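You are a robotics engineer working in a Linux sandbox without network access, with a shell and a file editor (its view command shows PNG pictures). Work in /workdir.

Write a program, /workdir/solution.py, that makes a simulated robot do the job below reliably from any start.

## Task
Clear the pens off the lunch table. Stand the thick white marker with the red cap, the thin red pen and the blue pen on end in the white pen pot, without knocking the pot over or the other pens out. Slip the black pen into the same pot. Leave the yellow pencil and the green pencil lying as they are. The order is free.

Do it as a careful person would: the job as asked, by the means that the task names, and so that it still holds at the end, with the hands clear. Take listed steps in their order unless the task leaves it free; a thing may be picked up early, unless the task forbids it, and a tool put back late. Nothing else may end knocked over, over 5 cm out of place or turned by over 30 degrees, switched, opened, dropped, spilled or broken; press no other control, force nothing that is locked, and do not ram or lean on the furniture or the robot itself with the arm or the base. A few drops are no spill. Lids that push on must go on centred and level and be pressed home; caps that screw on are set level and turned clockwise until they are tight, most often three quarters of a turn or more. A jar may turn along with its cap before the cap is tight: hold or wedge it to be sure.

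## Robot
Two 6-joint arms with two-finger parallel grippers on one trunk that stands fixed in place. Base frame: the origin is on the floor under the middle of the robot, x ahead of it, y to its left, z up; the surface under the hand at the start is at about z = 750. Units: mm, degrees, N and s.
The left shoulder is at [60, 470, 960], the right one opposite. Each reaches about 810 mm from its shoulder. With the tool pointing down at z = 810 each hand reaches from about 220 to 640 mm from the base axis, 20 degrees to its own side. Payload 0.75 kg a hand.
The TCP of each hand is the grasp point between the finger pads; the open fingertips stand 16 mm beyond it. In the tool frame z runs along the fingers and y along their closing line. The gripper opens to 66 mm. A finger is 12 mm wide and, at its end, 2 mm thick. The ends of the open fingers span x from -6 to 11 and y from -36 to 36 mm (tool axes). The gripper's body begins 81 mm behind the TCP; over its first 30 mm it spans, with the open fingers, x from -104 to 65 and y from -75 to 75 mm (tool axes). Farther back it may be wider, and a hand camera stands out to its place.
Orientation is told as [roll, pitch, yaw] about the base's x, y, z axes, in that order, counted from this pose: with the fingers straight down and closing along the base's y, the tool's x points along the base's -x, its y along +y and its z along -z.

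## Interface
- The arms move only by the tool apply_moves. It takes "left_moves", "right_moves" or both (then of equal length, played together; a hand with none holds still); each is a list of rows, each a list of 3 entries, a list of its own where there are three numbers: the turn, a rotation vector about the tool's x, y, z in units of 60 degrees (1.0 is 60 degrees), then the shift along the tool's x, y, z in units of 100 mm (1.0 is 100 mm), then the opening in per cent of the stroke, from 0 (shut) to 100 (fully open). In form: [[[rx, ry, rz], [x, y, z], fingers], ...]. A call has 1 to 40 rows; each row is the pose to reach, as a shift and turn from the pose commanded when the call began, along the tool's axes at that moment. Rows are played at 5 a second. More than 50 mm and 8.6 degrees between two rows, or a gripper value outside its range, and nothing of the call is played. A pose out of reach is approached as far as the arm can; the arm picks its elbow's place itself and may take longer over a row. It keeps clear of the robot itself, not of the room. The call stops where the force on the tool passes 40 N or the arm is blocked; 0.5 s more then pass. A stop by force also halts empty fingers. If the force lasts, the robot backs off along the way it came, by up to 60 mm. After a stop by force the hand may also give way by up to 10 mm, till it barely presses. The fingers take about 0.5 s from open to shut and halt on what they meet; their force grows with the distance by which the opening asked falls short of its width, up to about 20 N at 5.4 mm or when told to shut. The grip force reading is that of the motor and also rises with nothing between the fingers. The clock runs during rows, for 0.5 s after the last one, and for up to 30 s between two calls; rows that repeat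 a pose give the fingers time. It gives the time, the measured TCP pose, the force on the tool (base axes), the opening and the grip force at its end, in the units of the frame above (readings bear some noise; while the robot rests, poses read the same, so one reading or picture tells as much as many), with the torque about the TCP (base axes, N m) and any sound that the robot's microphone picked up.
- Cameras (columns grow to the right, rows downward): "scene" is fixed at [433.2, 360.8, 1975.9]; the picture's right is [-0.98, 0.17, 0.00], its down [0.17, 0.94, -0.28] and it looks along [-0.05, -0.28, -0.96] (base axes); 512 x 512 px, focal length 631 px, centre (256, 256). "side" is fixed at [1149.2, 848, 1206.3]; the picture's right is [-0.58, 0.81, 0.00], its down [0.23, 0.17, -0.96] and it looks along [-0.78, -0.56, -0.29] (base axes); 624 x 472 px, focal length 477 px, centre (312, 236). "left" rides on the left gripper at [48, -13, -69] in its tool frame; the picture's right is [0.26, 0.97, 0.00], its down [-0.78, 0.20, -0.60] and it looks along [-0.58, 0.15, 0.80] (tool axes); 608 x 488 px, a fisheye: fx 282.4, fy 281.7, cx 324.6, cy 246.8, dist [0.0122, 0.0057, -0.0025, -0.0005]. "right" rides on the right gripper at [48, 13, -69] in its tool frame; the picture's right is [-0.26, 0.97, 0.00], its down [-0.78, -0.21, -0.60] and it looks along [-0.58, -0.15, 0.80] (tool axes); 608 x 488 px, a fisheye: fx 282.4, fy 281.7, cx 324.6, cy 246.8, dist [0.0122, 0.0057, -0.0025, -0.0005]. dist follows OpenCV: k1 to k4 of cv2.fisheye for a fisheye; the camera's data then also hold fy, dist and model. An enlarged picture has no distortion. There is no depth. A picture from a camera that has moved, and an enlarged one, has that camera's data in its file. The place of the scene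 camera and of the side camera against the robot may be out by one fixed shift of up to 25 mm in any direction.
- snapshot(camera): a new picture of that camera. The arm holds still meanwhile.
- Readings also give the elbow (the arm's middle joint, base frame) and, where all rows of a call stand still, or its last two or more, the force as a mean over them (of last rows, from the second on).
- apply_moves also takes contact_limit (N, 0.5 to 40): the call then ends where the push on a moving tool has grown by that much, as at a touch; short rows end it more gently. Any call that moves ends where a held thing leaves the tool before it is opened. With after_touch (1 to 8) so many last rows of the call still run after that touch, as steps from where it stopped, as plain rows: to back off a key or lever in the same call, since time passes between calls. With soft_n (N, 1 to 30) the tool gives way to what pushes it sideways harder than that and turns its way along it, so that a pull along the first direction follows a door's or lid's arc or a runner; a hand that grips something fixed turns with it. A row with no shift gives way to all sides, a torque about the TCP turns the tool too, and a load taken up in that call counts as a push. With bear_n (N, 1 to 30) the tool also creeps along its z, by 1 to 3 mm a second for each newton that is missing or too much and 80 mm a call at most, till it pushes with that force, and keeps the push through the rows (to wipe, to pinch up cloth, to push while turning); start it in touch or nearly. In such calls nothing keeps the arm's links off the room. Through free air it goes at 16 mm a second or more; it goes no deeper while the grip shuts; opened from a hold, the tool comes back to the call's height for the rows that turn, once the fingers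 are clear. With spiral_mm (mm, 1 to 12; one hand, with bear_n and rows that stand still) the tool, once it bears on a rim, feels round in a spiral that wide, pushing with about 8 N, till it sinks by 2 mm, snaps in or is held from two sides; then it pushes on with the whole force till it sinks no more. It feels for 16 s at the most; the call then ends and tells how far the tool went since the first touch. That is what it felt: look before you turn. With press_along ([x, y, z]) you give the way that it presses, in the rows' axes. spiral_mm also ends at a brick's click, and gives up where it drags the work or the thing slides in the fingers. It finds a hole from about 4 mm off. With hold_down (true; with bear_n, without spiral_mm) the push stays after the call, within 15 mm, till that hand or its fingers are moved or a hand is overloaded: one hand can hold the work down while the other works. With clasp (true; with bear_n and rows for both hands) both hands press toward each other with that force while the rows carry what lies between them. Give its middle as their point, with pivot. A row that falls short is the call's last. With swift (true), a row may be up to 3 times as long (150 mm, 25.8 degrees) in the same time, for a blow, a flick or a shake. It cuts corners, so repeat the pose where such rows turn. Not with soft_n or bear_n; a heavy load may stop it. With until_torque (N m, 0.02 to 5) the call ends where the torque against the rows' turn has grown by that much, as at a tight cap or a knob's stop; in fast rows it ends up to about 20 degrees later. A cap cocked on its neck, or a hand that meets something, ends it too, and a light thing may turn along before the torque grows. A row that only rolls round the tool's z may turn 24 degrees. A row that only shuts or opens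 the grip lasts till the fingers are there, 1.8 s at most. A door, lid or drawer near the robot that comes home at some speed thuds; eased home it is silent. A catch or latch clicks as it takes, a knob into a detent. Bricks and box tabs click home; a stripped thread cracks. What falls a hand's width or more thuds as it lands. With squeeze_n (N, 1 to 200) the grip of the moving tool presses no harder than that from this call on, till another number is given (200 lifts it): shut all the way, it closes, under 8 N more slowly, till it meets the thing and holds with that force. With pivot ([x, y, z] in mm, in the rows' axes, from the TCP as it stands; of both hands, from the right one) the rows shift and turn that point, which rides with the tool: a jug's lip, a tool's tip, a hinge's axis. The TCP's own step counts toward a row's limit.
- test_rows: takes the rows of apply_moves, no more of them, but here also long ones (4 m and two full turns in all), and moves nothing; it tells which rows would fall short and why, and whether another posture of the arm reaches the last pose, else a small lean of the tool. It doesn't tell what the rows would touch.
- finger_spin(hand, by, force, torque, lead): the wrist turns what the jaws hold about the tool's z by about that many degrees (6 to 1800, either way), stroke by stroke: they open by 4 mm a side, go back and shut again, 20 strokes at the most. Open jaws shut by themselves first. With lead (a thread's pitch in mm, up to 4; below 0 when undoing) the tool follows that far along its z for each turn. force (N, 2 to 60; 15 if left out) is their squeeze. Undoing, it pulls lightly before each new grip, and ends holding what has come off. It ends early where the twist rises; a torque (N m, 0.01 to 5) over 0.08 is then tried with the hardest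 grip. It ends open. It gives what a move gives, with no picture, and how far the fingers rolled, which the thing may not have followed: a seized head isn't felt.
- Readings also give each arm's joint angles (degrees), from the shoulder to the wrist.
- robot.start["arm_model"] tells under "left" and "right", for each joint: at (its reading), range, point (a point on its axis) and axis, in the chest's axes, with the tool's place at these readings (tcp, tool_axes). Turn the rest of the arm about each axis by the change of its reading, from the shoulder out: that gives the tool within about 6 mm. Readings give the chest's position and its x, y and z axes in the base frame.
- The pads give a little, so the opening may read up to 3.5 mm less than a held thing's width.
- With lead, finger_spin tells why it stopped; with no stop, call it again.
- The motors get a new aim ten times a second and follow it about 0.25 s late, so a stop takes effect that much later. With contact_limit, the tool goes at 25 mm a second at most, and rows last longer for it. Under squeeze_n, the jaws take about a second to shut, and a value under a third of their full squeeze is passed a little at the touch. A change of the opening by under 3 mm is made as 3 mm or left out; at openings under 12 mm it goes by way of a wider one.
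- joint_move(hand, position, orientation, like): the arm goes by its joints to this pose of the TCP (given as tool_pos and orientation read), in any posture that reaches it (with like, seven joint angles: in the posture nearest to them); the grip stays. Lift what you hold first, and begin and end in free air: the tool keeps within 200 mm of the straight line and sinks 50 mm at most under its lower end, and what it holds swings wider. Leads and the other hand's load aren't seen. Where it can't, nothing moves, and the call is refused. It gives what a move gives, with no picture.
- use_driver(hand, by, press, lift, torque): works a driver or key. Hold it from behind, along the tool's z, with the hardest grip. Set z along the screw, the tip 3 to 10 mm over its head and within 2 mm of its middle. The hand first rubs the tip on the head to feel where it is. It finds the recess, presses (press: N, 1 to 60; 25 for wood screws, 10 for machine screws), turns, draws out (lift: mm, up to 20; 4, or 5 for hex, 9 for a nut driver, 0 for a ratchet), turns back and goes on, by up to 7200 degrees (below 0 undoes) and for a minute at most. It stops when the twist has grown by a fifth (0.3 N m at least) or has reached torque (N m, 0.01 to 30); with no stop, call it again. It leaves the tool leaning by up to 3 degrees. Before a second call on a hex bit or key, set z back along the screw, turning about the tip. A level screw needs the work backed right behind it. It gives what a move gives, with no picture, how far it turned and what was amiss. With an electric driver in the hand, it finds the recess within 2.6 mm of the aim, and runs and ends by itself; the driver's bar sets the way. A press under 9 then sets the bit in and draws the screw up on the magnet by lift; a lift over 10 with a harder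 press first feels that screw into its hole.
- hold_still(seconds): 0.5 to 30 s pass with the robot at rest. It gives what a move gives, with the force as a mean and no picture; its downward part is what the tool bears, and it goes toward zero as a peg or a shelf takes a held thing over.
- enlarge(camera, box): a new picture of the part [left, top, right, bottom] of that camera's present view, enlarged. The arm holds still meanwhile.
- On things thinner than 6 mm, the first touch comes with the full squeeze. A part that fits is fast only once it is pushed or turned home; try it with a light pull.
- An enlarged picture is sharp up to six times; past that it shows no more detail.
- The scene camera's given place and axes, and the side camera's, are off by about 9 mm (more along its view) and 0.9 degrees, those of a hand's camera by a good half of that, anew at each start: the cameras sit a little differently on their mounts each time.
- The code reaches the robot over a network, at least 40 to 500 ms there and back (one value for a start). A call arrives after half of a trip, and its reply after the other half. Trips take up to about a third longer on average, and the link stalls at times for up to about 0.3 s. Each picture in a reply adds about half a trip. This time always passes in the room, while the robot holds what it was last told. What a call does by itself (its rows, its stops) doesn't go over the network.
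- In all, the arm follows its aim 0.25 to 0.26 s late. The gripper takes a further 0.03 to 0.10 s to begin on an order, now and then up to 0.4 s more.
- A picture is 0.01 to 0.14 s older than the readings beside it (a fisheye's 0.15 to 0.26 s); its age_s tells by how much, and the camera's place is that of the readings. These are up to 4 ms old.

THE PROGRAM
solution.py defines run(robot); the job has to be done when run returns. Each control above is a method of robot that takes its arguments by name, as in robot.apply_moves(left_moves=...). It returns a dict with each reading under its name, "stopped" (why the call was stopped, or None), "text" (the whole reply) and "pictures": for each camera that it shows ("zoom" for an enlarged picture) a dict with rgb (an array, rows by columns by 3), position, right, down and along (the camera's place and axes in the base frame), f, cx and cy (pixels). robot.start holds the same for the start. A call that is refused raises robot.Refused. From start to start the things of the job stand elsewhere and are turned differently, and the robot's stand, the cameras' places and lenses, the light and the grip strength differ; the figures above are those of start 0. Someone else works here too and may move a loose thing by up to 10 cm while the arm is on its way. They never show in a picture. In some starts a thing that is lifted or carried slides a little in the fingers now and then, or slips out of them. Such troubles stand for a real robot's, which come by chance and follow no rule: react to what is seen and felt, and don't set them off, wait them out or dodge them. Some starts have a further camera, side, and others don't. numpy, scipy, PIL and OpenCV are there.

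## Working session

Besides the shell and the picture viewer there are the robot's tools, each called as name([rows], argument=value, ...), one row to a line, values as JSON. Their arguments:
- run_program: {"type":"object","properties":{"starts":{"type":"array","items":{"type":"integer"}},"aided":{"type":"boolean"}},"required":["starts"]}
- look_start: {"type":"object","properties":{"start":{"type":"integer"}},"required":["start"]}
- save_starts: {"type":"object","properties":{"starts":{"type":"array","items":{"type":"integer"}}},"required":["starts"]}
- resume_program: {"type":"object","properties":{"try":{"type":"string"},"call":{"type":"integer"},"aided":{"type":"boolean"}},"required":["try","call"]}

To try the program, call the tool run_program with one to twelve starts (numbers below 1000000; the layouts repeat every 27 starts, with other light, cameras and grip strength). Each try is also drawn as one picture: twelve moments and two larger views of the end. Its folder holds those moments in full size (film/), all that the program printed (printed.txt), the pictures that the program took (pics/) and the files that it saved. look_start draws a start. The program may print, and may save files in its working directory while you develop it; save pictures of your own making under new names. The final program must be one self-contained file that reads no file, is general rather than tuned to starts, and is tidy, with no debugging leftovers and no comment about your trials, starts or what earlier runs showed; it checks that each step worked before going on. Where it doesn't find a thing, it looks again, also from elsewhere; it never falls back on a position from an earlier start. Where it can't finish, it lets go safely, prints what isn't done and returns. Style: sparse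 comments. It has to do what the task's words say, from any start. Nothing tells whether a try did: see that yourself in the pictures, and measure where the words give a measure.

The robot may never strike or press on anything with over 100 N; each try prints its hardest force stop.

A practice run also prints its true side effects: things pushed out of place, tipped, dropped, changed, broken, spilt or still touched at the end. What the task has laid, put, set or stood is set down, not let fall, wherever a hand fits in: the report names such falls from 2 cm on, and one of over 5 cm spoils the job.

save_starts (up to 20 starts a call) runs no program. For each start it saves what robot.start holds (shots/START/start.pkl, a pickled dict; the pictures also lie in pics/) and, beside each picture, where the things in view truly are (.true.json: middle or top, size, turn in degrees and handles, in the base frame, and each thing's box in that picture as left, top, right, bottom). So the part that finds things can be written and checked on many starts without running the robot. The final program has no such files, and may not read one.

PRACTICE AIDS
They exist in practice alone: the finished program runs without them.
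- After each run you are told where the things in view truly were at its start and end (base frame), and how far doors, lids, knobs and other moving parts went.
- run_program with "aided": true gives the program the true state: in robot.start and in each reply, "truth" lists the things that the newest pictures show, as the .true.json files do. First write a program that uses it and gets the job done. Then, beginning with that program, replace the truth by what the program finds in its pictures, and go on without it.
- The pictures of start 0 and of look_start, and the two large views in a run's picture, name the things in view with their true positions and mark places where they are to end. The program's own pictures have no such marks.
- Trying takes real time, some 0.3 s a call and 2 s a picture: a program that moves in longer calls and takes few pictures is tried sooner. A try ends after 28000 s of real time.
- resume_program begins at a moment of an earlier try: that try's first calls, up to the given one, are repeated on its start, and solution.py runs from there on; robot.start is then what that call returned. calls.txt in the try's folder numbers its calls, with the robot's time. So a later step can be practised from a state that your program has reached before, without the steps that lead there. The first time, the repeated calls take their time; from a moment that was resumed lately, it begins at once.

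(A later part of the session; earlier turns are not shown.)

```bash
cd /workdir; cat src/d_plan.py src/e_view.py
```

```text
Style = namedtuple("Style", "end spot tilt roll skew")
Grasp = namedtuple("Grasp", "cost arm p r grip style")
Insertion = namedtuple("Insertion", "cost r foot drop")
HOVER, READY, ENTRY, LEAN = 120.0, 70.0, 110.0, 12.0
LEAST_FREE = POT_RIM - POT_FLOOR - 20
ROLLS, SKEWS = (0, -8, 8, -15, 15, -22, 22), (0, -14, 14, -28, 28)


def grasp_pose(name, rod, style):
    """Pose and grip that take a lying pen at a spot, with the fingertips on the table.

    The hand leans by tilt toward one end and by roll to a side; with a skew, the pen turns as the fingers shut.
    """
    pen, axis = PENS[name], unit(rod[1] - rod[0])
    spot = rod[0] + style.spot * axis
    axis = rot("z", style.skew) @ axis
    way = -axis if style.end else axis
    r = rot("z", bearing(way)) @ rot("x", style.roll) @ rot("y", -style.tilt) @ DOWN
    tilt, roll = np.radians(np.abs([style.tilt, style.roll]))
    depth = (pen.radius * (1 - np.sin(roll)) / np.cos(roll) - FINGER_HALF * np.sin(tilt)) / np.cos(tilt)
    p = spot - (FINGER_END - depth) * r[:, 2]
    held = (spot + np.outer([-style.spot, pen.length - style.spot], axis) - p) @ r
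    return p, r, Grip(name, held, held[1 - style.end], r.T @ way)


def opening_for(name, style):
    return 2 * PENS[name].radius + 25 + abs(style.skew) / 2


def upright(down, azimuth, lean):
    """Tool axes that point a held pen down, its top leaning away from the hand."""
    tilt = np.degrees(np.arctan2(down[2], -down[0]))
    return rot("z", azimuth) @ rot("y", tilt + lean - 90) @ rot("z", 180) @ DOWN


def camera_posture(arm, target, azimuth, distance, steep):
    """A posture, or None, that shows a target just clear of the fingers, and the camera's place in it."""
    roll = bearing([FINGER_END - arm.mount[0][2], -arm.mount[0][1]])
    r = rot("z", azimuth) @ rot("y", steep - 80) @ DOWN @ rot("x", roll)
    eye = target - distance * rot("z", azimuth) @ rot("y", steep)[:, 0]
    return arm.solve(eye - r @ arm.mount[0], r), eye


def gap_between(a, b):
    return (norm(a[:, None, :3] - b[:, :3]) - a[:, None, 3] - b[:, 3]).min()


class World:
    """What is known about the table, in the base frame, and the plans that follow from it."""

    def __init__(self):
        self.pot = None
        self.lying = {}
        self.potted = {}
        self.room = None
        self.tried = Counter()

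    def move_by(self, shift):
        room = self.room
        self.pot, self.room = self.pot + shift, lambda points: room(points - shift)
        self.lying = {name: rod + shift for name, rod in self.lying.items()}
        self.potted = {name: rod + shift for name, rod in self.potted.items()}

    def distance_to_things(self, p, skip=None):
        gaps = [box_distance(p[..., 0] - SHELF[0], np.abs(p[..., 1]) - SHELF[1], p[..., 2] - SHELF[2]) - 10]
        if self.pot is not None:
            gaps.append(distance_to_pot(p, self.pot))
        gaps += [rod_distance(p, rod) - PENS[name].radius
                 for name, rod in {**self.lying, **self.potted}.items() if name != skip]
        return np.min(gaps, axis=0)

    def clearance(self, spheres, skip=None):
        """The least gap to anything; with a pen to skip, the fingertips may reach the table."""
        height = spheres[..., 2] - TABLE
        if skip:
            height[..., :8] = np.inf
        return (np.minimum(height, self.distance_to_things(spheres[..., :3], skip)) - spheres[..., 3]).min()

    def route(self, arm, goal):
        """Postures that lead to a goal in free air, coming down on it from above."""
        obstacle = arm.partner.body(arm.partner.q)

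        def gap(q):
            spheres = arm.body(q)
            return min(self.clearance(spheres), gap_between(spheres, obstacle) - 15)

        def raised(q, degrees):
            return np.maximum(q - [0, degrees, 0, 0, 0, 0], Q_MIN + 4)

        routes = []
        for detour, up, down in product(([], [arm.rest]), (0, 10, 25), (5, 15, 30)):
            stops = [raised(arm.q, up)] + detour + [raised(goal, down)]
            legs = [along(np.array(leg), int(np.abs(leg[1] - leg[0]).max() / 4) + 2) for leg in zip(stops, stops[1:])]
            routes.append((min(gap(q) for leg in legs for q in leg), stops[up == 0:] + [goal]))
            if routes[-1][0] > 50:
                break
        least, stops = max(routes, key=lambda route: route[0])
        if least < 20:
            raise Trouble(f"no free way for the {arm.name} arm")
        return stops

    def grasps(self, arm, name, rod, styles):
        """Feasible grasps of a lying pen, best first; the search ends once no later style can be better."""
        def awkwardness(style):
            cost = abs(style.tilt - 20) / 10 + (style.roll / 7) ** 2 + abs(style.skew) / 9
            return cost + 9 * (style.spot > CLIP_FROM)

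        found = []
        for style in sorted((Style(*style) for style in styles), key=awkwardness):
            if len(found) > 20 and awkwardness(style) > found[10].cost:
                break
            p, r, grip = grasp_pose(name, rod, style)
            postures = list(takewhile(lambda q: q is not None, (arm.solve(p + h * UP, r) for h in (0, 40, 80, HOVER))))
            if len(postures) < 4:
                continue
            openings = [opening_for(name, style)] * 2 + [STROKE] * 2
            gap = self.clearance(np.stack([arm.body(*step) for step in zip(postures, openings)]), name)
            if style.skew:
                turned = along(p + grip.rod @ r.T, 8)
                gap = min(gap, self.distance_to_things(turned, name).min() - 15)
            if gap > 10:
                cost = awkwardness(style) + max(0, 30 - gap) / 4 + max(0, 50 - postures[0][2]) / 6
                cost += 0.7 * self.tried[name, arm.name, style]
                found = sorted(found + [Grasp(cost, arm, p, r, grip, style)], key=lambda g: g.cost)
        return found

    def end_grasps(self, arm, name, rod):
        """Grasps near an end, from which the pen can go straight into the pot."""
        ends = [(0, PENS[name].hold), (1, PENS[name].length - PENS[name].hold)]
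        styles = [(*end, *rest) for end in ends for rest in product((20, 10, 28, 0, 36), ROLLS, SKEWS)]
        found, fits = self.grasps(arm, name, rod, styles), {}
        for g in found:
            if g.style.tilt not in fits:
                fits[g.style.tilt] = bool(self.approaches(arm, g.grip))
        return [g for g in found if fits[g.style.tilt]]

    def shifting_grasps(self, arm, name, rod):
        styles = product((0, 1), (60, 30, 112), (20, 10, 30, 0, 38, 45, -10, -20), ROLLS, SKEWS)
        return self.grasps(arm, name, rod, styles)

    def approaches(self, arm, grip, spare=30):
        """Tool axes, with a cost, in which the arm can lower a held pen into the pot."""
        found = []
        outward = bearing(self.pot - arm.shoulder)
        for swing, lean in product((-95, -80, -65, -50, -35, -22, 22, 35, 50, 65, 80, 95), (LEAN, 5)):
            r = upright(grip.down, outward + swing, lean)
            offset = r @ grip.foot - spare * heading(outward)
            postures = [arm.solve(self.pot + (z - TABLE) * UP - offset, r)
                        for z in (POT_FLOOR - 5, POT_RIM, POT_RIM + ENTRY)]
            if any(q is None for q in postures):
                continue
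            spheres = arm.body(postures[0], 20)
            shelf = box_distance(spheres[:, 0] - SHELF[0] - 40, spheres[:, 2] - SHELF[2]) - spheres[:, 3]
            if shelf.min() > 15:
                found.append((max(0, 40 - min(q[4] for q in postures)) / 8 + abs(swing) / 40 + (LEAN - lean) / 3, r))
        return found

    def insertion(self, grip, approaches):
        """The line into the pot that keeps farthest from its wall and from the pens in it.

        Its foot counts from the pot's base; drop is how far short of the floor the fingers would meet another pen.
        """
        radius, best = PENS[grip.name].radius, None
        grid = np.array(list(product(np.arange(-24, 25, 3.0), repeat=2)))
        hand = hand_spheres(2 * radius + RELEASE)[:22]
        drops = np.arange(0, 36, 5.0)
        for cost, r in approaches:
            down = r @ grip.down
            entry = self.pot + np.c_[grid, np.full(len(grid), POT_RIM - TABLE)]
            foot = entry + down * (POT_RIM - POT_FLOOR) / -down[2]
            line = along(np.stack([entry - down * 45, foot], axis=1), 15)
            entry_gap = POT_INNER - radius - norm(grid)
            foot_gap = POT_INNER - radius - norm(foot[:, :2] - self.pot[:2])
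            costs = cost + (np.maximum(0, 30 - entry_gap) / 8) ** 2 + (np.maximum(0, 15 - foot_gap) / 5) ** 2
            fingers = foot[:, None, None] + (hand[:, :3] - grip.foot) @ r.T - drops[:, None, None] * down
            weight = np.interp(line[..., 2], [POT_FLOOR, POT_RIM], [0.4, 1])
            finger_gap = (distance_to_pot(fingers, self.pot) - hand[:, 3]).min(axis=-1)
            for name, rod in self.potted.items():
                gap = rod_distance(line, rod) - radius - PENS[name].radius
                costs += (weight * (np.maximum(0, 12 - gap) / 4) ** 2).max(axis=1)
                gap = rod_distance(fingers, rod) - hand[:, 3] - PENS[name].radius
                finger_gap = np.minimum(finger_gap, gap.min(axis=-1))
            costs = costs[:, None] + (np.maximum(0, 8 - finger_gap) / 2) ** 2 + drops / 3
            k, j = np.unravel_index(costs.argmin(), costs.shape)
            if best is None or costs[k, j] < best.cost:
                best = Insertion(costs[k, j], r, foot[k] - self.pot, drops[j])
        return best

    def relay(self, grasp, arms):
        """The pose that lays a pen down in a free place, turned so that an arm can take it by its end."""
        name, carrier = grasp.grip.name, grasp.arm
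        pen = PENS[name]
        handy = Style(0, pen.hold, 20, 0, 0)
        grip = grasp_pose(name, np.outer([0, pen.length], heading(0)), handy)[2]
        takers = [arm for arm in arms if self.approaches(arm, grip)]
        options = []
        for x, y, taker, swing in product(range(300, 621, 25), range(-250, 251, 25), takers, (0, -35, 35, -70, 70)):
            middle = np.array([x, y, TABLE + pen.radius])
            rod = middle + np.outer([-0.5, 0.5], heading(bearing(middle - taker.shoulder) + swing)) * pen.length
            points = along(rod, 5)
            room, pot = self.room(points).min(), norm(points[:, :2] - self.pot[:2]).min()
            if room > 35 and pot > 110:
                reach = max(norm(middle - taker.shoulder) - 580, norm(middle - carrier.shoulder) - 540, 0)
                cost = max(0, 70 - room) / 10 + max(0, 170 - pot) / 20 + abs(swing) / 50 + reach / 30
                options.append((cost + norm(middle - grasp.p) / 300, len(options), taker, rod))
        for _, _, taker, rod in sorted(options)[:400]:
            laid = self.grasps(carrier, name, rod, [grasp.style._replace(roll=0, skew=0)])
            if laid and any(g.cost < 2.5 for g in self.grasps(taker, name, rod, [handy])):
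                return laid[0]
        return None

    def plan(self, name, arms):
        """A grasp for a lying pen, or None, and whether the pen can go from it straight into the pot."""
        rod = self.lying[name]
        direct = min((g for arm in arms for g in self.end_grasps(arm, name, rod)), key=lambda g: g.cost, default=None)
        if direct is None or direct.cost > 5:
            shifts = sorted((g for arm in arms for g in self.shifting_grasps(arm, name, rod)), key=lambda g: g.cost)
            for grasp in shifts[:6]:
                if (direct is None or grasp.cost + 3 < direct.cost) and self.relay(grasp, arms):
                    return grasp, False
        return direct, True

    def viewpoints(self, arm):
        """Two postures from which the arm's camera sees the pot, and what is over it, from different sides."""
        found, obstacle = [], arm.partner.body(arm.partner.q)
        low, target, high = self.pot + np.outer([50, 110, 210], UP)
        for swing in range(-60, 61, 15):
            azimuth = bearing(target - arm.shoulder) + swing
            behind = self.pot + np.outer([100, 160, 220, 280], heading(azimuth))
            for distance, steep in ((340, 45), (380, 40), (430, 36), (500, 32)):
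                q, eye = camera_posture(arm, target, azimuth, distance, steep)
                if q is None or gap_between(arm.body(q, STROKE), obstacle) < 60:
                    continue
                sights = np.vstack([along(np.array([eye, 0.85 * end + 0.15 * eye]), 12) for end in (low, high)])
                hidden = max(0, 20 - gap_between(np.c_[sights, np.zeros(len(sights))], obstacle)) / 3
                found.append((hidden + np.sum(self.room(behind) < 1) / 2 + distance / 100, azimuth, q))
        if not found:
            raise Trouble(f"the {arm.name} arm has no view of the pot")
        pair = min(product(found, found), key=lambda p: p[0][0] + 1.2 * p[1][0] - min(abs(p[0][1] - p[1][1]), 60) / 10)
        return [q for _, _, q in pair]


def ramp(x, low, high):
    return np.clip((x - low) / (high - low), 0, 1)


def sample(image, pixels):
    """Values of a picture at an array of pixel places; zero outside."""
    flat = pixels.reshape(-1, 2).astype(np.float32)
    padded = np.vstack([flat, np.zeros((-len(flat) % 1024, 2), np.float32)]).reshape(-1, 1024, 2)
    return cv2.remap(image, padded, None, cv2.INTER_LINEAR).ravel()[:len(flat)].reshape(pixels.shape[:-1])


def table_colour(pictures):
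    pixels = np.vstack([picture["rgb"][::4, ::4].reshape(-1, 3) for picture in pictures]).astype(np.float32) + 1
    pixels = pixels[pixels[:, 1] > 0.72 * np.percentile(pixels[:, 1], 98)]
    blueness = pixels[:, 2] / pixels[:, 0]
    return np.median(pixels[blueness <= np.percentile(blueness, 75)], axis=0)


def colour_maps(rgb, table):
    """How well each pixel fits each colour, judged against the cream of the table top."""
    rgb = cv2.GaussianBlur(rgb.astype(np.float32), (0, 0), 0.8) + 1
    r, g, b = np.moveaxis(rgb / table * np.float32(CREAM), 2, 0)
    top = np.maximum(np.maximum(r, g), b)
    maps = {"red": ramp((r - np.maximum(g, b)) / (r + 0.1), 0.17, 0.37),
            "blue": ramp((b - r) / (b + 0.1), 0.15, 0.35),
            "green": ramp((g - np.maximum(r, b)) / (g + 0.1), 0.12, 0.3),
            "yellow": ramp((np.minimum(r, g) - b) / (g + 0.1), 0.36, 0.55)}
    plain = 1 - np.max(list(maps.values()), axis=0)
    maps["dark"] = plain * ramp(top, 0.48, 0.28)
    maps["white"] = plain * ramp(top, 0.35, 0.55) * ramp(b / r, 0.79, 0.89)
    maps["table"] = plain * ramp(top, 0.6, 0.75) * ramp(b / r, 0.85, 0.81)
    maps["shine"], maps["seen"] = np.log(b + 0.03), np.ones_like(top)
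    return maps


class View:
    """Colour maps of an undistorted picture, with the place of its camera."""

    def __init__(self, maps, position, axes, f, centre):
        self.maps, self.position, self.axes, self.f, self.centre = maps, position, axes, f, centre

    def project(self, points):
        v = (points - self.position) @ self.axes.T
        return self.centre + self.f * v[..., :2] / np.maximum(v[..., 2:], 1)

    def at(self, colour, points):
        return sample(self.maps[colour], self.project(points))


def views_of(pictures):
    """Views from pictures that one camera took in the same light."""
    table = table_colour(pictures)
    return [View(colour_maps(picture["rgb"], table), np.array(picture["position"], float), camera_axes(picture),
                 picture["f"], np.array([picture["cx"], picture["cy"]]) - 0.5) for picture in pictures]


def look(robot, camera, position, axes, points):
    """An enlarged picture that takes in the given points as far as the camera sees them."""
    model = robot.start["pictures"][camera]
    v = (points - position) @ axes.T
    off_axis = np.maximum(norm(v[:, :2]), 1e-6)
    angle = np.arctan2(off_axis, v[:, 2])
    spread = np.minimum(angle, 0.85) if "dist" in model else np.tan(np.minimum(angle, 1.2))
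    pixels = [model["cx"], model["cy"]] + model["f"] * v[:, :2] * (spread / off_axis)[:, None]
    size = np.array(model["rgb"].shape[1::-1])
    side = int(np.clip(np.ptp(pixels, axis=0).max(), 70, min(*size, 380)))
    corner = np.clip((pixels.min(axis=0) + pixels.max(axis=0) - side) / 2, 0, size - side).astype(int)
    return robot.enlarge(camera=camera, box=[*corner.tolist(), *(corner + side).tolist()])["pictures"]["zoom"]


def around(points, margin):
    return (np.reshape(points, (-1, 1, 3)) + margin * np.vstack([np.eye(3), -np.eye(3)])).reshape(-1, 3)
```

```bash
cd /workdir; cat src/g_job.py
```

```text
class Job:
    def __init__(self, robot):
        self.robot = robot
        self.arms = [Arm(robot, "left"), Arm(robot, "right")]
        self.arms[0].partner, self.arms[1].partner = self.arms[::-1]
        self.world = World()
        scene = robot.start["pictures"]["scene"]
        self.scene_place, self.scene_axes = np.array(scene["position"], float), camera_axes(scene)
        self.scene_shift = np.zeros(3)
        self.sighting = None
        self.grasp, self.chances = None, 0
        self.attempts, self.brought, self.searched = Counter(), set(), False

    def holder(self):
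        return next((arm for arm in self.arms if arm.grip), None)

    def waiting(self):
        return [name for name in TARGETS if name in self.world.lying]

    def unplaced(self):
        return [name for name in TARGETS if name not in self.world.potted]

    def travel(self, arm, goal):
        if goal is None:
            raise Trouble(f"the {arm.name} arm cannot reach")
        for stop in self.world.route(arm, goal):
            start, pieces = arm.q, int(np.abs(stop - arm.q).max() / 70) + 1
            for k in range(1, pieces + 1):
                arm.swing(start + (stop - start) * k / pieces)

    def rise(self, arm):
        """Takes a low hand straight up, or draws its pen back out of the pot."""
        if arm.opening == 0 and not arm.grip:
            arm.set_fingers(34)
        way, height = UP, TABLE + HOVER - 30 - arm.p[2]
        if self.world.pot is not None and norm((arm.p - self.world.pot) * FLAT) < 90 and arm.p[2] > POT_RIM:
            height = POT_RIM + READY - (arm.foot() if arm.grip else arm.p - 30 * UP)[2]
            if arm.grip and arm.foot()[2] < arm.p[2] - 80:
                way = -arm.r @ arm.grip.down
        if height > 10:
            arm.move(arm.p + (height + 25) * way, step=12)

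    def withdraw(self, arms=None):
        for arm in 2 * sorted(arms or self.arms, key=lambda arm: abs(arm.p[1])):
            with suppress(Trouble):
                self.rise(arm)
                if np.abs(arm.q - arm.rest).max() > 8:
                    self.travel(arm, arm.rest)

    def scene_views(self, *regions):
        place = self.scene_place + self.scene_shift
        views = views_of([look(self.robot, "scene", place, self.scene_axes, points) for points in regions])
        for view in views:
            view.position = view.position + self.scene_shift
        return views

    def hand_view(self, arm, points):
        arm.finish(self.robot.hold_still(seconds=0.5))
        view, = views_of([look(self.robot, arm.name, arm.p + arm.r @ arm.mount[0], arm.mount[1] @ arm.r.T, points)])
        view.position = view.position - arm.r @ arm.camera_error
        return view

    def calibrate_camera(self, arm):
        error, fit = camera_error(self.hand_view(arm, around(arm.p + 10 * arm.r[:, 2], 65)), arm.p, arm.r)
        if fit > arm.camera_fit:
            NOTE.append(("camera", arm.name, arm.camera_error, error, float(fit))) if arm.camera_fit > 0.3 and norm(error) > 2.5 else None
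            arm.camera_error, arm.camera_fit = arm.camera_error + error, fit

    def pot_view(self, observer):
        view = self.hand_view(observer, around(self.world.pot + np.outer([0, 200], UP), 125))
        if not align_with_pot(view, self.world.pot):
            raise Trouble("the pot is not where it was seen")
        return view

    def pot_views(self, observer):
        views = []
        observer.open_wide()
        for posture in self.world.viewpoints(observer):
            self.travel(observer, posture)
            views.append(self.pot_view(observer))
        return views

    def sweep(self):
        """Views of the whole table from the cameras on the hands."""
        for arm in self.arms:
            if not arm.grip:
                for x, y in ((420, 430), (680, 380), (680, 90), (400, 110)):
                    target = np.array([x, -arm.sign * y, TABLE])
                    with suppress(Trouble):
                        arm.open_wide()
                        self.travel(arm, camera_posture(arm, target, bearing(target - arm.shoulder), 420, 62)[0])
                        yield self.hand_view(arm, around(target, 240))
                self.withdraw()

    def recalibrate(self, shift):
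        self.scene_shift = self.scene_shift + shift
        self.world.move_by(shift)

    def survey(self):
        """Finds the pot and the things that lie on the table, and then the pens that stand in the pot."""
        self.withdraw()
        world, holder = self.world, self.holder()
        corners = 220 * heading(np.arange(0, 360, 45.0))
        tiles = self.scene_views(*([x, y, TABLE] + corners for x, y in product((380, 660), (-280, 50, 380))))
        plan = plan_view(tiles)
        pot = search_pot(plan, tiles)
        if pot is None:
            pots = (search_pot(plan_view([view]), [view]) for view in self.sweep())
            pot = next((pot for pot in pots if pot is not None), None)
            self.withdraw()
            if pot is None:
                raise Trouble("the pot was not seen")
        if world.pot is not None:
            world.move_by(pot - world.pot)
        names = [name for name in PENS if not (holder and name == holder.grip.name)]
        world.pot, world.lying, world.room = pot, search_pens(plan, names, pot), lambda points: plan.at("room", points)

        # A pen that has not moved in this view, though the hand found it elsewhere, shows the scene camera's error.
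        if self.sighting:
            (name, seen, shift), self.sighting = self.sighting, None
            if name in world.lying and norm(world.lying[name] - seen).max() < 8:
                self.recalibrate(shift)

        absent = [name for name in names if name in self.brought and name not in world.lying]
        world.potted = {name: rod for name, rod in world.potted.items() if name in absent}
        if absent:
            views = self.scene_views(around(world.pot + 80 * UP, 110))
            views = [view for view in views if align_with_pot(view, world.pot)]
            nearer, farther = sorted(self.arms, key=lambda arm: norm(arm.shoulder - world.pot))
            observer = holder.partner if holder else farther if self.searched else nearer
            world.potted = find_potted(views + self.pot_views(observer), absent, world.pot)
            self.withdraw()

    def look_elsewhere(self):
        world = self.world
        for view in self.sweep():
            world.lying.update(search_pens(plan_view([view]), self.unplaced(), world.pot))
            if self.waiting():
                break
        self.withdraw()

    def check_pot_stays(self):
        views = self.scene_views(around(self.world.pot, 200))
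        pot = search_pot(plan_view(views), views)
        if pot is not None and norm(pot - self.world.pot) > 20:
            raise Trouble("the pot has been moved")

    def pick(self, grasp):
        arm, name, style, world = grasp.arm, grasp.grip.name, grasp.style, self.world
        seen = rod = world.lying[name]
        arm.open_wide()
        self.travel(arm, arm.solve(grasp.p + HOVER * UP, grasp.r))
        self.calibrate_camera(arm)
        for height, reach in ((55, 70), (22, 25), (8, 14)):
            if height > 10 and norm(grasp.p - world.pot) < 200:
                self.check_pot_stays()
            rod = find_lying(self.hand_view(arm, around(rod, reach + 10)), name, rod, reach, style.spot)
            if rod is None:
                raise Trouble(f"the {name} pen is not where it was seen")
            rod = rod * FLAT + (TABLE + PENS[name].radius) * UP
            shift = (rod - seen).mean(axis=0) * FLAT
            self.sighting = name, seen, shift
            p, r, grip = grasp_pose(name, rod, style)
            if norm(shift) > 25 or slant(rod[None], seen)[0] > 16 or arm.solve(p, r, spare=3) is None:
                raise Trouble(f"the {name} pen lies too far from where it was expected")
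            arm.move(p + height * UP, r, opening=STROKE if height > 30 else opening_for(name, style))
        self.sighting = None
        self.recalibrate(shift)
        arm.touch_down(36)
        arm.set_fingers(2 * PENS[name].radius + 8, squeeze_n=10)
        if style.roll:
            arm.touch_down(28)
        arm.set_fingers(0, squeeze_n=10 if style.spot > CLIP_FROM else 20)
        if not arm.holds(name):
            raise Trouble(f"the grip missed the {name} pen")
        arm.grip, self.grasp = grip, grasp._replace(p=p, r=r)
        del world.lying[name]
        arm.move(p + HOVER * UP, step=15)

    def lay(self, arm):
        """Lays the held pen in a handy place, or else back where it came from."""
        laid = self.world.relay(self.grasp, self.arms) or self.grasp
        self.travel(arm, arm.solve(laid.p + HOVER * UP, laid.r))
        arm.move(laid.p + 12 * UP)
        arm.touch_down(40)
        arm.let_go(opening_for(laid.grip.name, laid.style))
        arm.move(laid.p + HOVER * UP)

    def see_held(self, arm, views):
        rod = find_held(views, arm.grip.name, arm.held_rod())
        if rod is None:
            raise Trouble(f"the {arm.grip.name} pen was not seen in the hand")
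        return rod

    def measure_grip(self, arm):
        """Measures the held pen against the pot. It can slide and turn in the fingers; the rest is the pot's offset."""
        rod, points = self.see_held(arm, self.pot_views(arm.partner)), along(arm.held_rod(), 150)
        spot, low = points[norm(points - arm.p).argmin()], rod[:, 2].argmin()
        down = unit(rod[low] - rod[1 - low])
        shift = spot - rod[low] - down * (spot[2] - rod[low, 2]) / min(down[2], -0.5)
        self.world.move_by(shift * FLAT)
        held = (rod + shift * FLAT - arm.p) @ arm.r
        arm.grip = Grip(arm.grip.name, held, held[low], down @ arm.r)

    def line_up(self, arm):
        """Brings the held pen over the pot, leaning as it should, and returns its line into the pot."""
        world, name = self.world, arm.grip.name
        for _ in range(3):
            plan = world.insertion(arm.grip, world.approaches(arm, arm.grip, spare=18))
            if plan is None or norm(arm.grip.foot) < LEAST_FREE:
                break
            intended = plan.r @ arm.grip.down
            self.withdraw([arm.partner])
            self.travel(arm, arm.solve(world.pot + (POT_RIM - TABLE + READY) * UP - plan.r @ arm.grip.foot, plan.r))
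            self.measure_grip(arm)
            NOTE.append(("lean", name, float(np.degrees(norm(arm.r @ arm.grip.down - intended))), arm.foot() - world.pot, float(norm(arm.grip.foot))))
            if norm(arm.r @ arm.grip.down - intended) < np.radians(10) and norm(arm.grip.foot) > LEAST_FREE:
                return world.insertion(arm.grip, [(0, arm.r)])
        self.chances = 0
        raise Trouble(f"the {name} pen does not sit well in the fingers")

    def insert(self, arm):
        world, name = self.world, arm.grip.name
        self.brought.add(name)
        plan = self.line_up(arm)
        down, slack = plan.r @ arm.grip.down, np.zeros(3)

        def line(height):
            return world.pot + plan.foot + down * (height - POT_FLOOR) / down[2]

        def tool(height):
            return line(height) + slack - plan.r @ arm.grip.foot

        # The arm sags as it moves sideways and tracks well only on its way down, so the line is entered from above.
        entries = [h for h in (ENTRY, ENTRY - 20) if arm.solve(tool(POT_RIM + h), plan.r, spare=2) is not None]
        entry = max(entries, default=READY)
        arm.move(arm.aim_p + (entry - READY) * UP)
        arm.move(tool(POT_RIM + entry), step=15)
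        for height, step in ((POT_RIM + 60, 15), (POT_RIM + 38, 8), (POT_RIM + 15, 8)):
            arm.move(tool(height), step=step)
            slack = np.clip(slack + 0.8 * (line(height) - arm.foot()) * FLAT, -10, 10)
        view = self.pot_view(arm.partner)
        foot = min(self.see_held(arm, [view]), key=lambda end: end[2])
        if norm(np.cross(foot - arm.foot(), unit(foot - view.position))) > 14:
            raise Trouble(f"the {name} pen is not over its place in the pot")
        for height in np.linspace(POT_RIM, POT_FLOOR + plan.drop + 2, 9):
            arm.move(tool(height), step=6)
            if arm.lag() > 5:
                arm.move(arm.aim_p + arm.lag() * UP)
                break
        NOTE.append(("release", name, plan.cost, plan.drop, arm.lag(), slack, arm.foot() - world.pot, plan.foot))
        if arm.foot()[2] > POT_FLOOR + 40:
            raise Trouble(f"the {name} pen met something in the pot")
        world.potted[name] = arm.held_rod()
        arm.let_go(2 * PENS[name].radius + RELEASE)
        arm.move(arm.aim_p + 80 * UP, step=15)
        arm.move(arm.aim_p + 40 * UP - 40 * plan.r[:, 2])

    def deliver(self, arm):
        """Puts the held pen in the pot; if that cannot be done from this grip, lays it down to take it anew."""
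        self.chances -= 1
        if self.chances < 0:
            self.lay(arm)
        else:
            self.insert(arm)

    def take_next(self):
        """Picks up a pen: first those beside the pot, while little stands out of it, then the thick marker."""
        world = self.world

        def urgency(name):
            return self.attempts[name] // 3, rod_distance(world.pot, world.lying[name]) > 125, name != "marker"

        for name in sorted(self.waiting(), key=urgency):
            grasp, direct = world.plan(name, self.arms)
            if grasp:
                self.attempts[name] += 1
                world.tried[name, grasp.arm.name, grasp.style] += 1
                self.chances = 3 if direct else 0
                NOTE.append(("plan", name, grasp.arm.name, tuple(grasp.style), direct, grasp.cost))
                self.pick(grasp)
                return
        raise Trouble("no pen can be reached")

    def work(self):
        """One round of the job; False once there is nothing more to do."""
        self.survey()
        if not self.unplaced():
            return False
        if not self.holder():
            if not self.waiting():
                self.look_elsewhere()
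            if not self.waiting():
                again, self.searched = not self.searched, True
                return again
            self.take_next()
        self.deliver(self.grasp.arm)
        return True

    def run(self):
        for _ in range(32):
            try:
                if not self.work():
                    break
            except Trouble as trouble:
                print(f"Looking again: {trouble}.")
        for _ in range(3):
            self.withdraw()
            if self.holder():
                with suppress(Trouble):
                    self.lay(self.holder())
        self.withdraw()
        if self.unplaced():
            print("Not done. Not seen standing in the pot: " + ", ".join(self.unplaced()) + ".")
        else:
            print("The marker and the three pens stand in the pot.")


def run(robot):
    Job(robot).run()
```

```bash
cd /workdir; cat src/b_pens.py src/f_see.py
```

```text
Pen = namedtuple("Pen", "length radius hold bands")
PENS = {
    "marker": Pen(135.0, 9.0, 18.0, [(0, 8, "red"), (8, 86, "white"), (88, 135, "red")]),
    "red": Pen(142.0, 5.0, 28.0, [(18, 52, "dark"), (52, 82, "red"), (86, 133, "red")]),
    "blue": Pen(142.0, 5.0, 28.0, [(18, 52, "dark"), (52, 82, "blue"), (86, 133, "blue")]),
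    "black": Pen(142.0, 5.0, 28.0, [(18, 82, "dark"), (86, 133, "dark")]),
    "yellow": Pen(172.0, 4.0, None, [(18, 152, "yellow")]),
    "green": Pen(172.0, 4.0, None, [(18, 152, "green")]),
}
TARGETS = ("marker", "red", "blue", "black")
CLIP_FROM, RELEASE = 80.0, 12.0


def pen_template(pen):
    """For each colour, rows of place along the pen, offset across it and weight, which is negative off the pen."""
    rows = defaultdict(list)
    for start, end, colour in pen.bands:
        places = np.linspace(start + 1.5, end - 1.5, int((end - start) / 9) + 2)
        weight = (end - start + 12) / len(places) * (0.3 if colour == "white" else 1)
        for s in places:
            rows[colour] += [(s, t * pen.radius, weight / 3) for t in (-0.65, 0, 0.65)]
            rows[colour] += [(s, t * (pen.radius + 2.5), -0.4 * weight) for t in (-1, 1)]
        for s in (start - 2, end + 2, start - 9, end + 9):
            if not any(a <= s <= b and c == colour for a, b, c in pen.bands):
                rows[colour] += [(s, t * pen.radius, -weight / 5) for t in (-0.6, 0.6)]
    rows = {colour: np.array(r) for colour, r in rows.items()}
    total = sum(np.maximum(r[:, 2], 0).sum() for r in rows.values())
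    return {colour: r / [1, 1, total] for colour, r in rows.items()}


TEMPLATES = {name: pen_template(pen) for name, pen in PENS.items()}


def pen_score(view, name, rods):
    """From 0 to 1, how well each rod fits the look of a pen, as far as it lies in the view."""
    axis = unit(rods[:, 1] - rods[:, 0])[:, None]
    across = unit(np.cross(axis, rods.mean(axis=1, keepdims=True) - view.position))
    facing = np.cross(axis, across)
    score = seen = 0
    for colour, rows in TEMPLATES[name].items():
        bulge = np.sqrt(np.maximum(PENS[name].radius ** 2 - rows[:, 1:2] ** 2, 0))
        pixels = view.project(rods[:, :1] + rows[:, :1] * axis + rows[:, 1:2] * across + bulge * facing)
        score = score + sample(view.maps[colour], pixels) @ rows[:, 2]
        seen = seen + sample(view.maps["seen"], pixels) @ np.maximum(rows[:, 2], 0)
    return score / np.maximum(seen, 0.5)


def pot_score(view, rods):
    """How well each rod, as the pot's axis from base to rim, fits its white floor and its two bright rings."""
    axis = unit(rods[:, 1] - rods[:, 0])[:, None]
    sight = unit(rods.mean(axis=1, keepdims=True) - view.position)
    across = unit(np.cross(axis, sight + [1e-3, 0, 0]))
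    circle = heading(np.arange(0, 360, 10.0))
    radial = circle[:, :1] * across + circle[:, 1:2] * np.cross(axis, across)
    outward = unit(np.cross(np.cross(radial, axis), sight))
    outward *= np.sign(np.sum(outward * radial, axis=-1, keepdims=True))
    rim, lip = rods[:, 1:] - 2 * axis + 38.8 * radial, rods[:, :1] + 7 * axis + 39.4 * radial

    def ridge(colour, ring, width):
        inner, middle, outer = (view.at(colour, ring + k * width * outward) for k in (-1, 0, 1))
        return middle - np.maximum(inner, outer)

    shine = 0.45 * ramp(ridge("shine", rim, 3.5), 0, 0.08) + 0.3 * ramp(ridge("shine", lip, 3), 0, 0.08)
    floor = view.at("white", lip - 10 * radial) - view.at("white", lip + 7 * outward)
    return np.mean(shine + 0.35 * np.maximum(ridge("white", rim, 4.5), 0) + 0.25 * floor, axis=1)


def with_length(rods, length):
    half = unit(rods[..., 1, :] - rods[..., 0, :]) * length / 2
    middle = rods.mean(axis=-2)
    return np.stack([middle - half, middle + half], axis=-2)


def best_rod(score, rods, freedom=(1, 1, 1), rounds=14):
    """The rod with the highest score, bred from the best of the given ones, and that score."""
    random, length = np.random.default_rng(0), norm(rods[0, 1] - rods[0, 0])
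    scores = np.concatenate([score(rods[k:k + 4000]) for k in range(0, len(rods), 4000)])
    for noise in np.geomspace(3, 0.3, rounds):
        best = np.argsort(-scores)[:24]
        a, b, c = rods[best][random.integers(len(best), size=(3, 240))]
        moves = noise * (random.normal(size=(240, 2, 3)) + random.normal(size=(240, 1, 3))) * freedom
        young = with_length(a + 0.5 * (b - c) * (np.arange(240) % 2)[:, None, None] + moves, length)
        rods, scores = np.concatenate([rods[best], young]), np.concatenate([scores[best], score(young)])
    return rods[scores.argmax()], scores.max()


def scatter(rod, shift, swing, count):
    """Copies of a rod, shifted and swung at random by about so many millimetres along each axis."""
    random = np.random.default_rng(0)
    size = random.uniform(0.2, 1, (count, 1, 1))
    moves = random.normal(size=(count, 1, 3)) * shift + random.normal(size=(count, 1, 3)) * swing * [[-1], [1]]
    return with_length(rod + size * moves, norm(rod[1] - rod[0]))


def doubt(distance, usual):
    """What it costs a fit to lie so far from where it was expected."""
    return 0.03 * np.log1p((distance / usual) ** 2)


def slant(rods, rod):
    return np.degrees(norm(unit(rods[:, 1] - rods[:, 0]) - unit(rod[1] - rod[0])))


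def plan_view(views):
    """The views merged into one from straight above, at a pixel a millimetre.

    Its map "top" is the table top, and "room" the distance to anything but bare table.
    """
    y, x = np.mgrid[AREA[0][1]:AREA[1][1], AREA[0][0]:AREA[1][0]]
    points = np.stack([x, y, np.full(x.shape, TABLE + 5)], axis=-1)
    maps, total = defaultdict(float), 1e-6
    for view in views:
        pixels = view.project(points)
        weight = np.maximum(np.minimum(pixels, np.subtract(view.maps["seen"].shape[::-1], 1) - pixels).min(axis=-1), 0)
        for colour, image in view.maps.items():
            maps[colour] += weight * sample(image, pixels)
        total += weight
    maps = {colour: (image / total).astype(np.float32) for colour, image in maps.items()}
    bare = (cv2.blur(maps["table"], (3, 3)) > 0.5).astype(np.uint8)
    maps["room"] = cv2.distanceTransform(np.pad(bare, 1), cv2.DIST_L2, 5)[1:-1, 1:-1].copy()
    maps["top"] = np.zeros(bare.shape, np.float32)
    outlines = cv2.findContours(bare, cv2.RETR_EXTERNAL, cv2.CHAIN_APPROX_SIMPLE)[0]
    if outlines:
        cv2.fillConvexPoly(maps["top"], cv2.convexHull(max(outlines, key=cv2.contourArea)), 1)
    return View(maps, np.array([0, 0, TABLE + 5 + 1e6]), np.diag([1.0, 1.0, -1.0]), 1e6, -np.array(AREA[0]))


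def spots(image, least, spacing):
    """Places on the table, from a plan view's map, where it passes a value."""
    rows, columns = np.nonzero(image[::spacing, ::spacing] > least)
    return np.c_[spacing * columns + AREA[0][0], spacing * rows + AREA[0][1], np.full(len(rows), TABLE)]


def thin_parts(image):
    return cv2.morphologyEx(image, cv2.MORPH_TOPHAT, cv2.getStructuringElement(cv2.MORPH_ELLIPSE, (27, 27)))


def search_pen(plan, name, pot):
    pen = PENS[name]
    start, end, colour = pen.bands[-1]
    places = spots(cv2.blur(thin_parts(plan.maps[colour]), (5, 5)) * plan.maps["top"], 0.6, 5) + pen.radius * UP
    if not len(places):
        return None
    ends = np.array([0, pen.length]) - (start + end) / 2
    ways = ends[:, None] * heading(np.arange(0, 360, 6.0))[:, None]
    rods = (places[::len(places) // 700 + 1, None, None] + ways).reshape(-1, 2, 3)

    def score(rods):
        in_pot = norm(along(rods, 9) - pot).min(axis=1) < POT_R
        return pen_score(plan, name, rods) * plan.at("top", rods.mean(axis=1)) - in_pot

    rod, value = best_rod(score, rods, (1, 1, 0))
    turned = with_length(rod[::-1] + np.arange(-14, 15)[:, None, None] * unit(rod[1] - rod[0]), pen.length)
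    rod, value = max((rod, value), best_rod(score, turned, (1, 1, 0)), key=lambda fit: fit[1])
    NOTE.append(value)
    return rod if value > 0.58 else None


def search_pot(plan, views):
    places = spots(cv2.blur(plan.maps["white"], (41, 41)), 0.12, 4)
    if not len(places):
        return None
    rods = places[:, None] + np.outer([0, POT_RIM - TABLE], UP)

    def score(rods):
        return np.max([pot_score(view, rods) for view in views], axis=0) - doubt(slant(rods, np.outer([0, 1], UP)), 1.5)

    rod, value = best_rod(score, rods, (1, 1, 0))
    NOTE.append(value)
    return np.array([*rod[0, :2], TABLE]) if value > 0.33 else None


def search_pens(plan, names, pot):
    found = {name: search_pen(plan, name, pot) for name in names}
    return {name: rod for name, rod in found.items() if rod is not None}


def align_with_pot(view, pot):
    """Moves a view's camera so that it sees the pot upright in its place; False if it does not show the pot."""
    expected = pot + np.outer([0, POT_RIM - TABLE], UP)
    sight = unit(pot - view.position)

    def score(rods):
        offset = rods[:, 0] - pot
        cost = doubt(offset @ sight, 15) + doubt(norm(offset), 40) + doubt(slant(rods, expected), 4)
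        return pot_score(view, rods) - cost

    rod, _ = best_rod(score, scatter(expected, np.array([38, 38, 8]), 2, 12000))
    rod, value = best_rod(score, np.concatenate([rod[None], scatter(rod, 6, 5, 6000)]), rounds=20)
    NOTE.append(value)
    if value < 0.35:
        return False
    turn = Rotation.from_rotvec(np.cross(unit(rod[1] - rod[0]), UP)).as_matrix()
    view.position, view.axes = pot + turn @ (view.position - rod[0]), view.axes @ turn.T
    return True


def camera_error(view, p, r):
    """How far off a hand camera's place is, in tool axes, judged by the open fingertips, and how well they show."""
    outlines = p + FINGER_OUTLINE * [[[1, 1, 1]], [[1, -1, 1]]] @ r.T
    edges = np.stack([outlines[:, :-1], outlines[:, 1:]], axis=2)
    points = along(edges, 9)[:, :, 1:-1]
    outward = unit(np.cross(edges[:, :, 1:] - edges[:, :, :1], points - view.position))
    outward *= np.sign(np.sum(outward * (points - outlines.mean(axis=1)[:, None, None]), axis=-1, keepdims=True))
    tips = outlines[:, 1]

    def score(rods):
        seen = points + (rods - tips).mean(axis=1)[:, None, None, None]
        steps = [view.at("shine", seen + k * outward) - view.at("shine", seen - k * outward) for k in (0.4, 1.5)]
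        return ramp(np.array(steps), 0, 2).mean(axis=(0, 3, 4)).prod(axis=1) ** 0.5

    found, value = best_rod(score, scatter(tips, 11, 0, 12000), rounds=20)
    NOTE.append(value)
    return (found - tips).mean(axis=0) @ r, value


def find_lying(view, name, rod, reach, spot):
    """A lying pen near where it is expected. The hand may be askew, so only the spot under it has a known height."""
    def score(rods):
        slope = rods[:, 1, 2] - rods[:, 0, 2]
        height = rods[:, 0, 2] + slope * spot / PENS[name].length - PENS[name].radius - TABLE
        cost = doubt(height, 3) + doubt(slope, 10) + doubt(norm((rods - rod).mean(axis=1)), reach)
        return pen_score(view, name, rods) - cost

    found, value = best_rod(score, scatter(rod, np.array([reach, reach, 6]) * 0.6, np.array([6, 6, 3]), 12000))
    NOTE.append(value)
    return found if value > 0.4 else None


def find_held(views, name, rod):
    """A pen in the hand, near where it is expected, that shows in every view."""
    def fits(rods):
        scores = np.array([pen_score(view, name, rods) for view in views])
        if name == "blue":  # Lit from above, its upright barrel can look black.
            scores += 0.6 * np.array([pen_score(view, "black", rods) for view in views])
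        return scores

    def score(rods):
        return fits(rods).mean(axis=0) - doubt(norm((rods - rod).mean(axis=1)), 12) - doubt(slant(rods, rod), 5)

    found, _ = best_rod(score, scatter(rod, 24, 12, 24000), rounds=20)
    NOTE.extend(fits(found[None])[:, 0])
    return found if fits(found[None]).min() > 0.15 else None


def red_knob(view, points):
    """How well a round red end, as thick as the marker, shows at each point."""
    rings = np.array([5, 14])[:, None, None] * heading(np.arange(0, 360, 45.0)) @ view.axes
    inner, outer = view.at("red", points[:, None, None] + rings).mean(axis=-1).T
    return inner - outer


def standing_pen(views, name, pot):
    """The best fit of a pen that stands in the pot, either way up, and its score."""
    pen, random = PENS[name], np.random.default_rng(0)
    free = POT_INNER - pen.radius + 3
    foot, entry = pot + free * random.uniform(0, 1, (2, 10000, 1)) ** 0.3 * heading(random.uniform(0, 360, (2, 10000)))
    foot, entry = foot + (POT_FLOOR - TABLE) * UP, entry + (POT_RIM - TABLE) * UP
    rods = np.stack([foot + pen.length * unit(entry - foot), foot], axis=1)

    def score(rods):
        low, high = np.take_along_axis(rods, np.argsort(rods[:, :, 2:], axis=1), axis=1).transpose(1, 0, 2)
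        entry = low + (high - low) * (POT_RIM - low[:, 2:]) / np.maximum(high[:, 2:] - low[:, 2:], 1)
        outside = np.maximum(norm((low - pot)[:, :2]) - free - 4, 0) + np.maximum(norm((entry - pot)[:, :2]) - free, 0)
        fits = [(pen_score(view, name, rods) - 0.1) * norm(np.cross(unit(high - low), unit(low - view.position))) ** 0.7
                for view in views]
        if name == "marker":
            fits = np.add(fits, [0.2 * red_knob(view, 0.97 * high + 0.03 * low) for view in views])
        return np.mean(fits, axis=0) - doubt(low[:, 2] - POT_FLOOR + 1, 4) - outside / 30

    return best_rod(score, np.concatenate([rods, rods[:, ::-1]]))


def without_pen(view, name, rod):
    """A copy of a view with a pen blanked out, so that it counts neither for nor against another one."""
    pen, maps = PENS[name], {colour: image.copy() for colour, image in view.maps.items()}
    width = int(2 * (pen.radius + 1) * view.f / norm(rod.mean(axis=0) - view.position))
    for start, end, colour in pen.bands:
        a, b = view.project(rod[0] + np.outer([start, end], unit(rod[1] - rod[0]))).round().astype(int).tolist()
        for image in (maps[colour], maps["dark"], maps["seen"]):
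            cv2.line(image, a, b, 0, width)
    return View(maps, view.position, view.axes, view.f, view.centre)


def find_potted(views, names, pot):
    """The pens that stand in the pot. Black comes last, because the other pens have dark parts too."""
    found = {}
    for name in sorted(names, key=lambda name: (name == "black", -standing_pen(views, name, pot)[1])):
        rod, value = standing_pen(views, name, pot)
        NOTE.append(value)
        if value > 0.04:
            found[name] = rod
            views = [without_pen(view, name, rod) for view in views]
    return found
```

```bash
cd /workdir; ls runs | grep 017; R=runs/017_start1001; ls $R; cat $R/printed.txt | head -40; cat dev/calls.py; cat dev/show.py; cat dev/build.sh; wc -l $R/calls.txt; head -c 1500 $R/calls.txt
```

```text
017_start1001
017_start1002
017_start1005
017_start1006
017_start1009
017_start1010
017_start1013
017_start1017
017_start1021
017_start1025
calls.txt
film
film.png
pics
printed.txt
solution.py
Looking again: the red pen was not seen in the hand.
Looking again: the red pen was not seen in the hand.
Looking again: the red pen was not seen in the hand.
Looking again: the marker pen is no longer in the hand.
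Looking again: the marker pen lies too far from where it was expected.
Looking again: the marker pen does not sit well in the fingers.
Looking again: no pen can be reached.
Looking again: no pen can be reached.
Looking again: no pen can be reached.
Looking again: no pen can be reached.
Looking again: no pen can be reached.
Looking again: no pen can be reached.
Looking again: no pen can be reached.
Looking again: no pen can be reached.
Looking again: no pen can be reached.
Looking again: no pen can be reached.
Looking again: no pen can be reached.
Looking again: no pen can be reached.
Looking again: no pen can be reached.
Looking again: no pen can be reached.
Looking again: no pen can be reached.
Looking again: no pen can be reached.
Looking again: no pen can be reached.
Looking again: no pen can be reached.
Looking again: no pen can be reached.
Looking again: no pen can be reached.
Looking again: no pen can be reached.
Looking again: no pen can be reached.
Looking again: no pen can be reached.
Looking again: no pen can be reached.
Not done. Not seen standing in the pot: marker, red, blue, black.
import sys,pickle,numpy as np
L=pickle.load(open(sys.argv[1]+'/log.pkl','rb'));a,b=int(sys.argv[2]),int(sys.argv[3]);who=sys.argv[4:] 
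for e in L:
    if not a<=e['n']<=b: continue
    if e['kind']!='call': print('   ',e['kind'],np.round(e['result']).tolist() if isinstance(e['result'],np.ndarray) else (e['result'] if e['kind']!='read_table' else ''));continue
    r=e['reply'];A=e['arguments']
    h=A.get('hand') or ('left' if 'left_moves' in A else 'right' if 'right_moves' in A else None)
    T=' '.join(f"{n}{[int(x) for x in e['truth'][n]['centre']]}{[int(x) for x in e['truth'][n]['foot_top_z']]}y{e['truth'][n]['yaw']:.0f}" for n in who)
    if h: print(e['n'],r['t'],e['method'][:5],h[0],r[h+'_tool_pos'],'F',np.round(r[h+'_force']).astype(int).tolist(),'w',r[h+'_gripper_width'],'gf',r[h+'_gripper_force'],(r['stopped'] or '')[:60],T)
    elif e['method']=='enlarge': print(e['n'],'pic',A['camera'],T)
# show.py run a b [cols size]: pictures taken between calls a and b, with the fits drawn in
import sys;sys.path.insert(0,'dev');from data import *
COL=dict(marker=(255,255,0),red=(255,0,255),blue=(0,255,255),black=(0,255,0),yellow=(255,128,0),green=(0,128,255))
ims=[];lab=[]
spec=[a for a in sys.argv[1:] if ':' in a];rest=[int(a) for a in sys.argv[1:] if ':' not in a]
for sp in spec:
    name,a,b=sp.split(':');a,b=int(a),int(b);r=runs(name)[0];I={};L={}
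    def im(k):
        o=k['view'] if isinstance(k,dict) else k
        if o not in I: I[o]=r.view(o).rgb.copy();L[o]=''
        return o
    for e in r.log:
        if not a<=e['n']<=b: continue
        k=e['kind'];A=e.get('arguments')
        if k=='call':
            if 'picture' in e: L[im(e['picture'])]=f"{name[4:]} c{e['n']}"
        elif k=='align_with_pot':
            o=im(A[0]);v=r.view(A[0],True);pot=np.array(A[1]);draw_pot(I[o],v,pot,(255,160,160));S.align_with_pot(v,pot);draw_pot(I[o],v,pot);L[o]+=f" p{e['scores']}"
        elif k=='find_lying':
            o=im(A[0]);L[o]+=f" {e['scores']}"
            if e['result'] is not None: draw_rod(I[o],r.view(A[0],True),e['result'])
        elif k=='find_held':
            for kk in A[0]:
                o=im(kk);v=r.view(kk,True);draw_rod(I[o],v,A[2],(0,0,255));L[o]+=f" h{e['scores']}"
                if e['result'] is not None: draw_rod(I[o],v,e['result'])
        elif k=='find_potted':
            for kk in A[0]:
                o=im(kk);v=r.view(kk,True)
                for n,rod in e['result'].items(): draw_rod(I[o],v,rod,COL[n])
            L[o]+=f" {e['scores']}"
    ims+=[I[o] for o in sorted(I)];lab+=[L[o] for o in sorted(I)]
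cols,size=rest or (5,380)
sheet(ims,cols,size,labels=lab)
#!/bin/bash
# usage: build.sh rec|final
cd /workdir
parts="src/a_geom.py src/b_pens.py src/c_arm.py src/d_plan.py src/e_view.py src/f_see.py src/g_job.py"
case $1 in
 rec) (cat $parts; echo; echo; cat dev/rec.py) > solution.py;;
 final) cat $parts | grep -v 'NOTE' > solution.py;;
esac
python -c "import ast;ast.parse(open('solution.py').read())" && wc -l solution.py
376 runs/017_start1001/calls.txt
1 1.6 s joint_move
2 3.3 s joint_move
3 4.4 s joint_move
4 6.6 s joint_move
5 7.7 s joint_move
6 8.0 s enlarge
7 8.4 s enlarge
8 8.9 s enlarge
9 9.4 s enlarge
10 9.8 s enlarge
11 10.2 s enlarge
12 15.2 s joint_move
13 16.9 s joint_move
14 18.5 s joint_move
15 19.6 s joint_move
16 20.9 s hold_still
17 21.4 s enlarge
18 22.0 s enlarge
19 23.7 s hold_still
20 24.0 s enlarge
21 25.7 s apply_moves
22 26.0 s enlarge
23 27.7 s hold_still
24 28.0 s enlarge
25 29.5 s apply_moves
26 30.8 s hold_still
27 31.1 s enlarge
28 32.4 s apply_moves
29 33.4 s apply_moves
30 34.4 s apply_moves
31 35.4 s apply_moves
32 37.9 s apply_moves
33 39.3 s apply_moves
34 41.7 s apply_moves
35 43.7 s joint_move
36 45.5 s joint_move
37 46.6 s joint_move
38 48.4 s joint_move
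39 50.2 s joint_move
40 51.3 s joint_move
41 52.6 s hold_still
42 52.9 s enlarge
43 55.3 s joint_move
44 56.9 s joint_move
45 58.0 s joint_move
46 59.2 s hold_still
47 59.5 s enlarge
48 63.2 s joint_move
49 64.3 s joint_move
50 65.7 s apply_moves
51 67.8 s joint_move
52 69.7 s joint_move
53 70.8 s joint_move
54 71.1 s enlarge
55 71.5 s enlarge
56 72.0 s enlarge
57 72.4 s enlarge
58 72.8 s enlarge
59 73.3 s enlarge
60 77.7 s joint_move
61 79.7 s joint_move
62 80.8 s joint_move
63 82.6 s joint_move
64 84.4 s joint_move
65 85.5 s joint_move
66 86.8 s hold_still
67 87.1 s enlarge
68 89.4 s joint_move
69 91.0 s joint_move
70 92.0 s joint_move
71 93.3 s hold_still
72 93.6 s enlarge
73 97.4 s joint_move
74 98.5 s joint_move
75 99.9 s apply_moves
```

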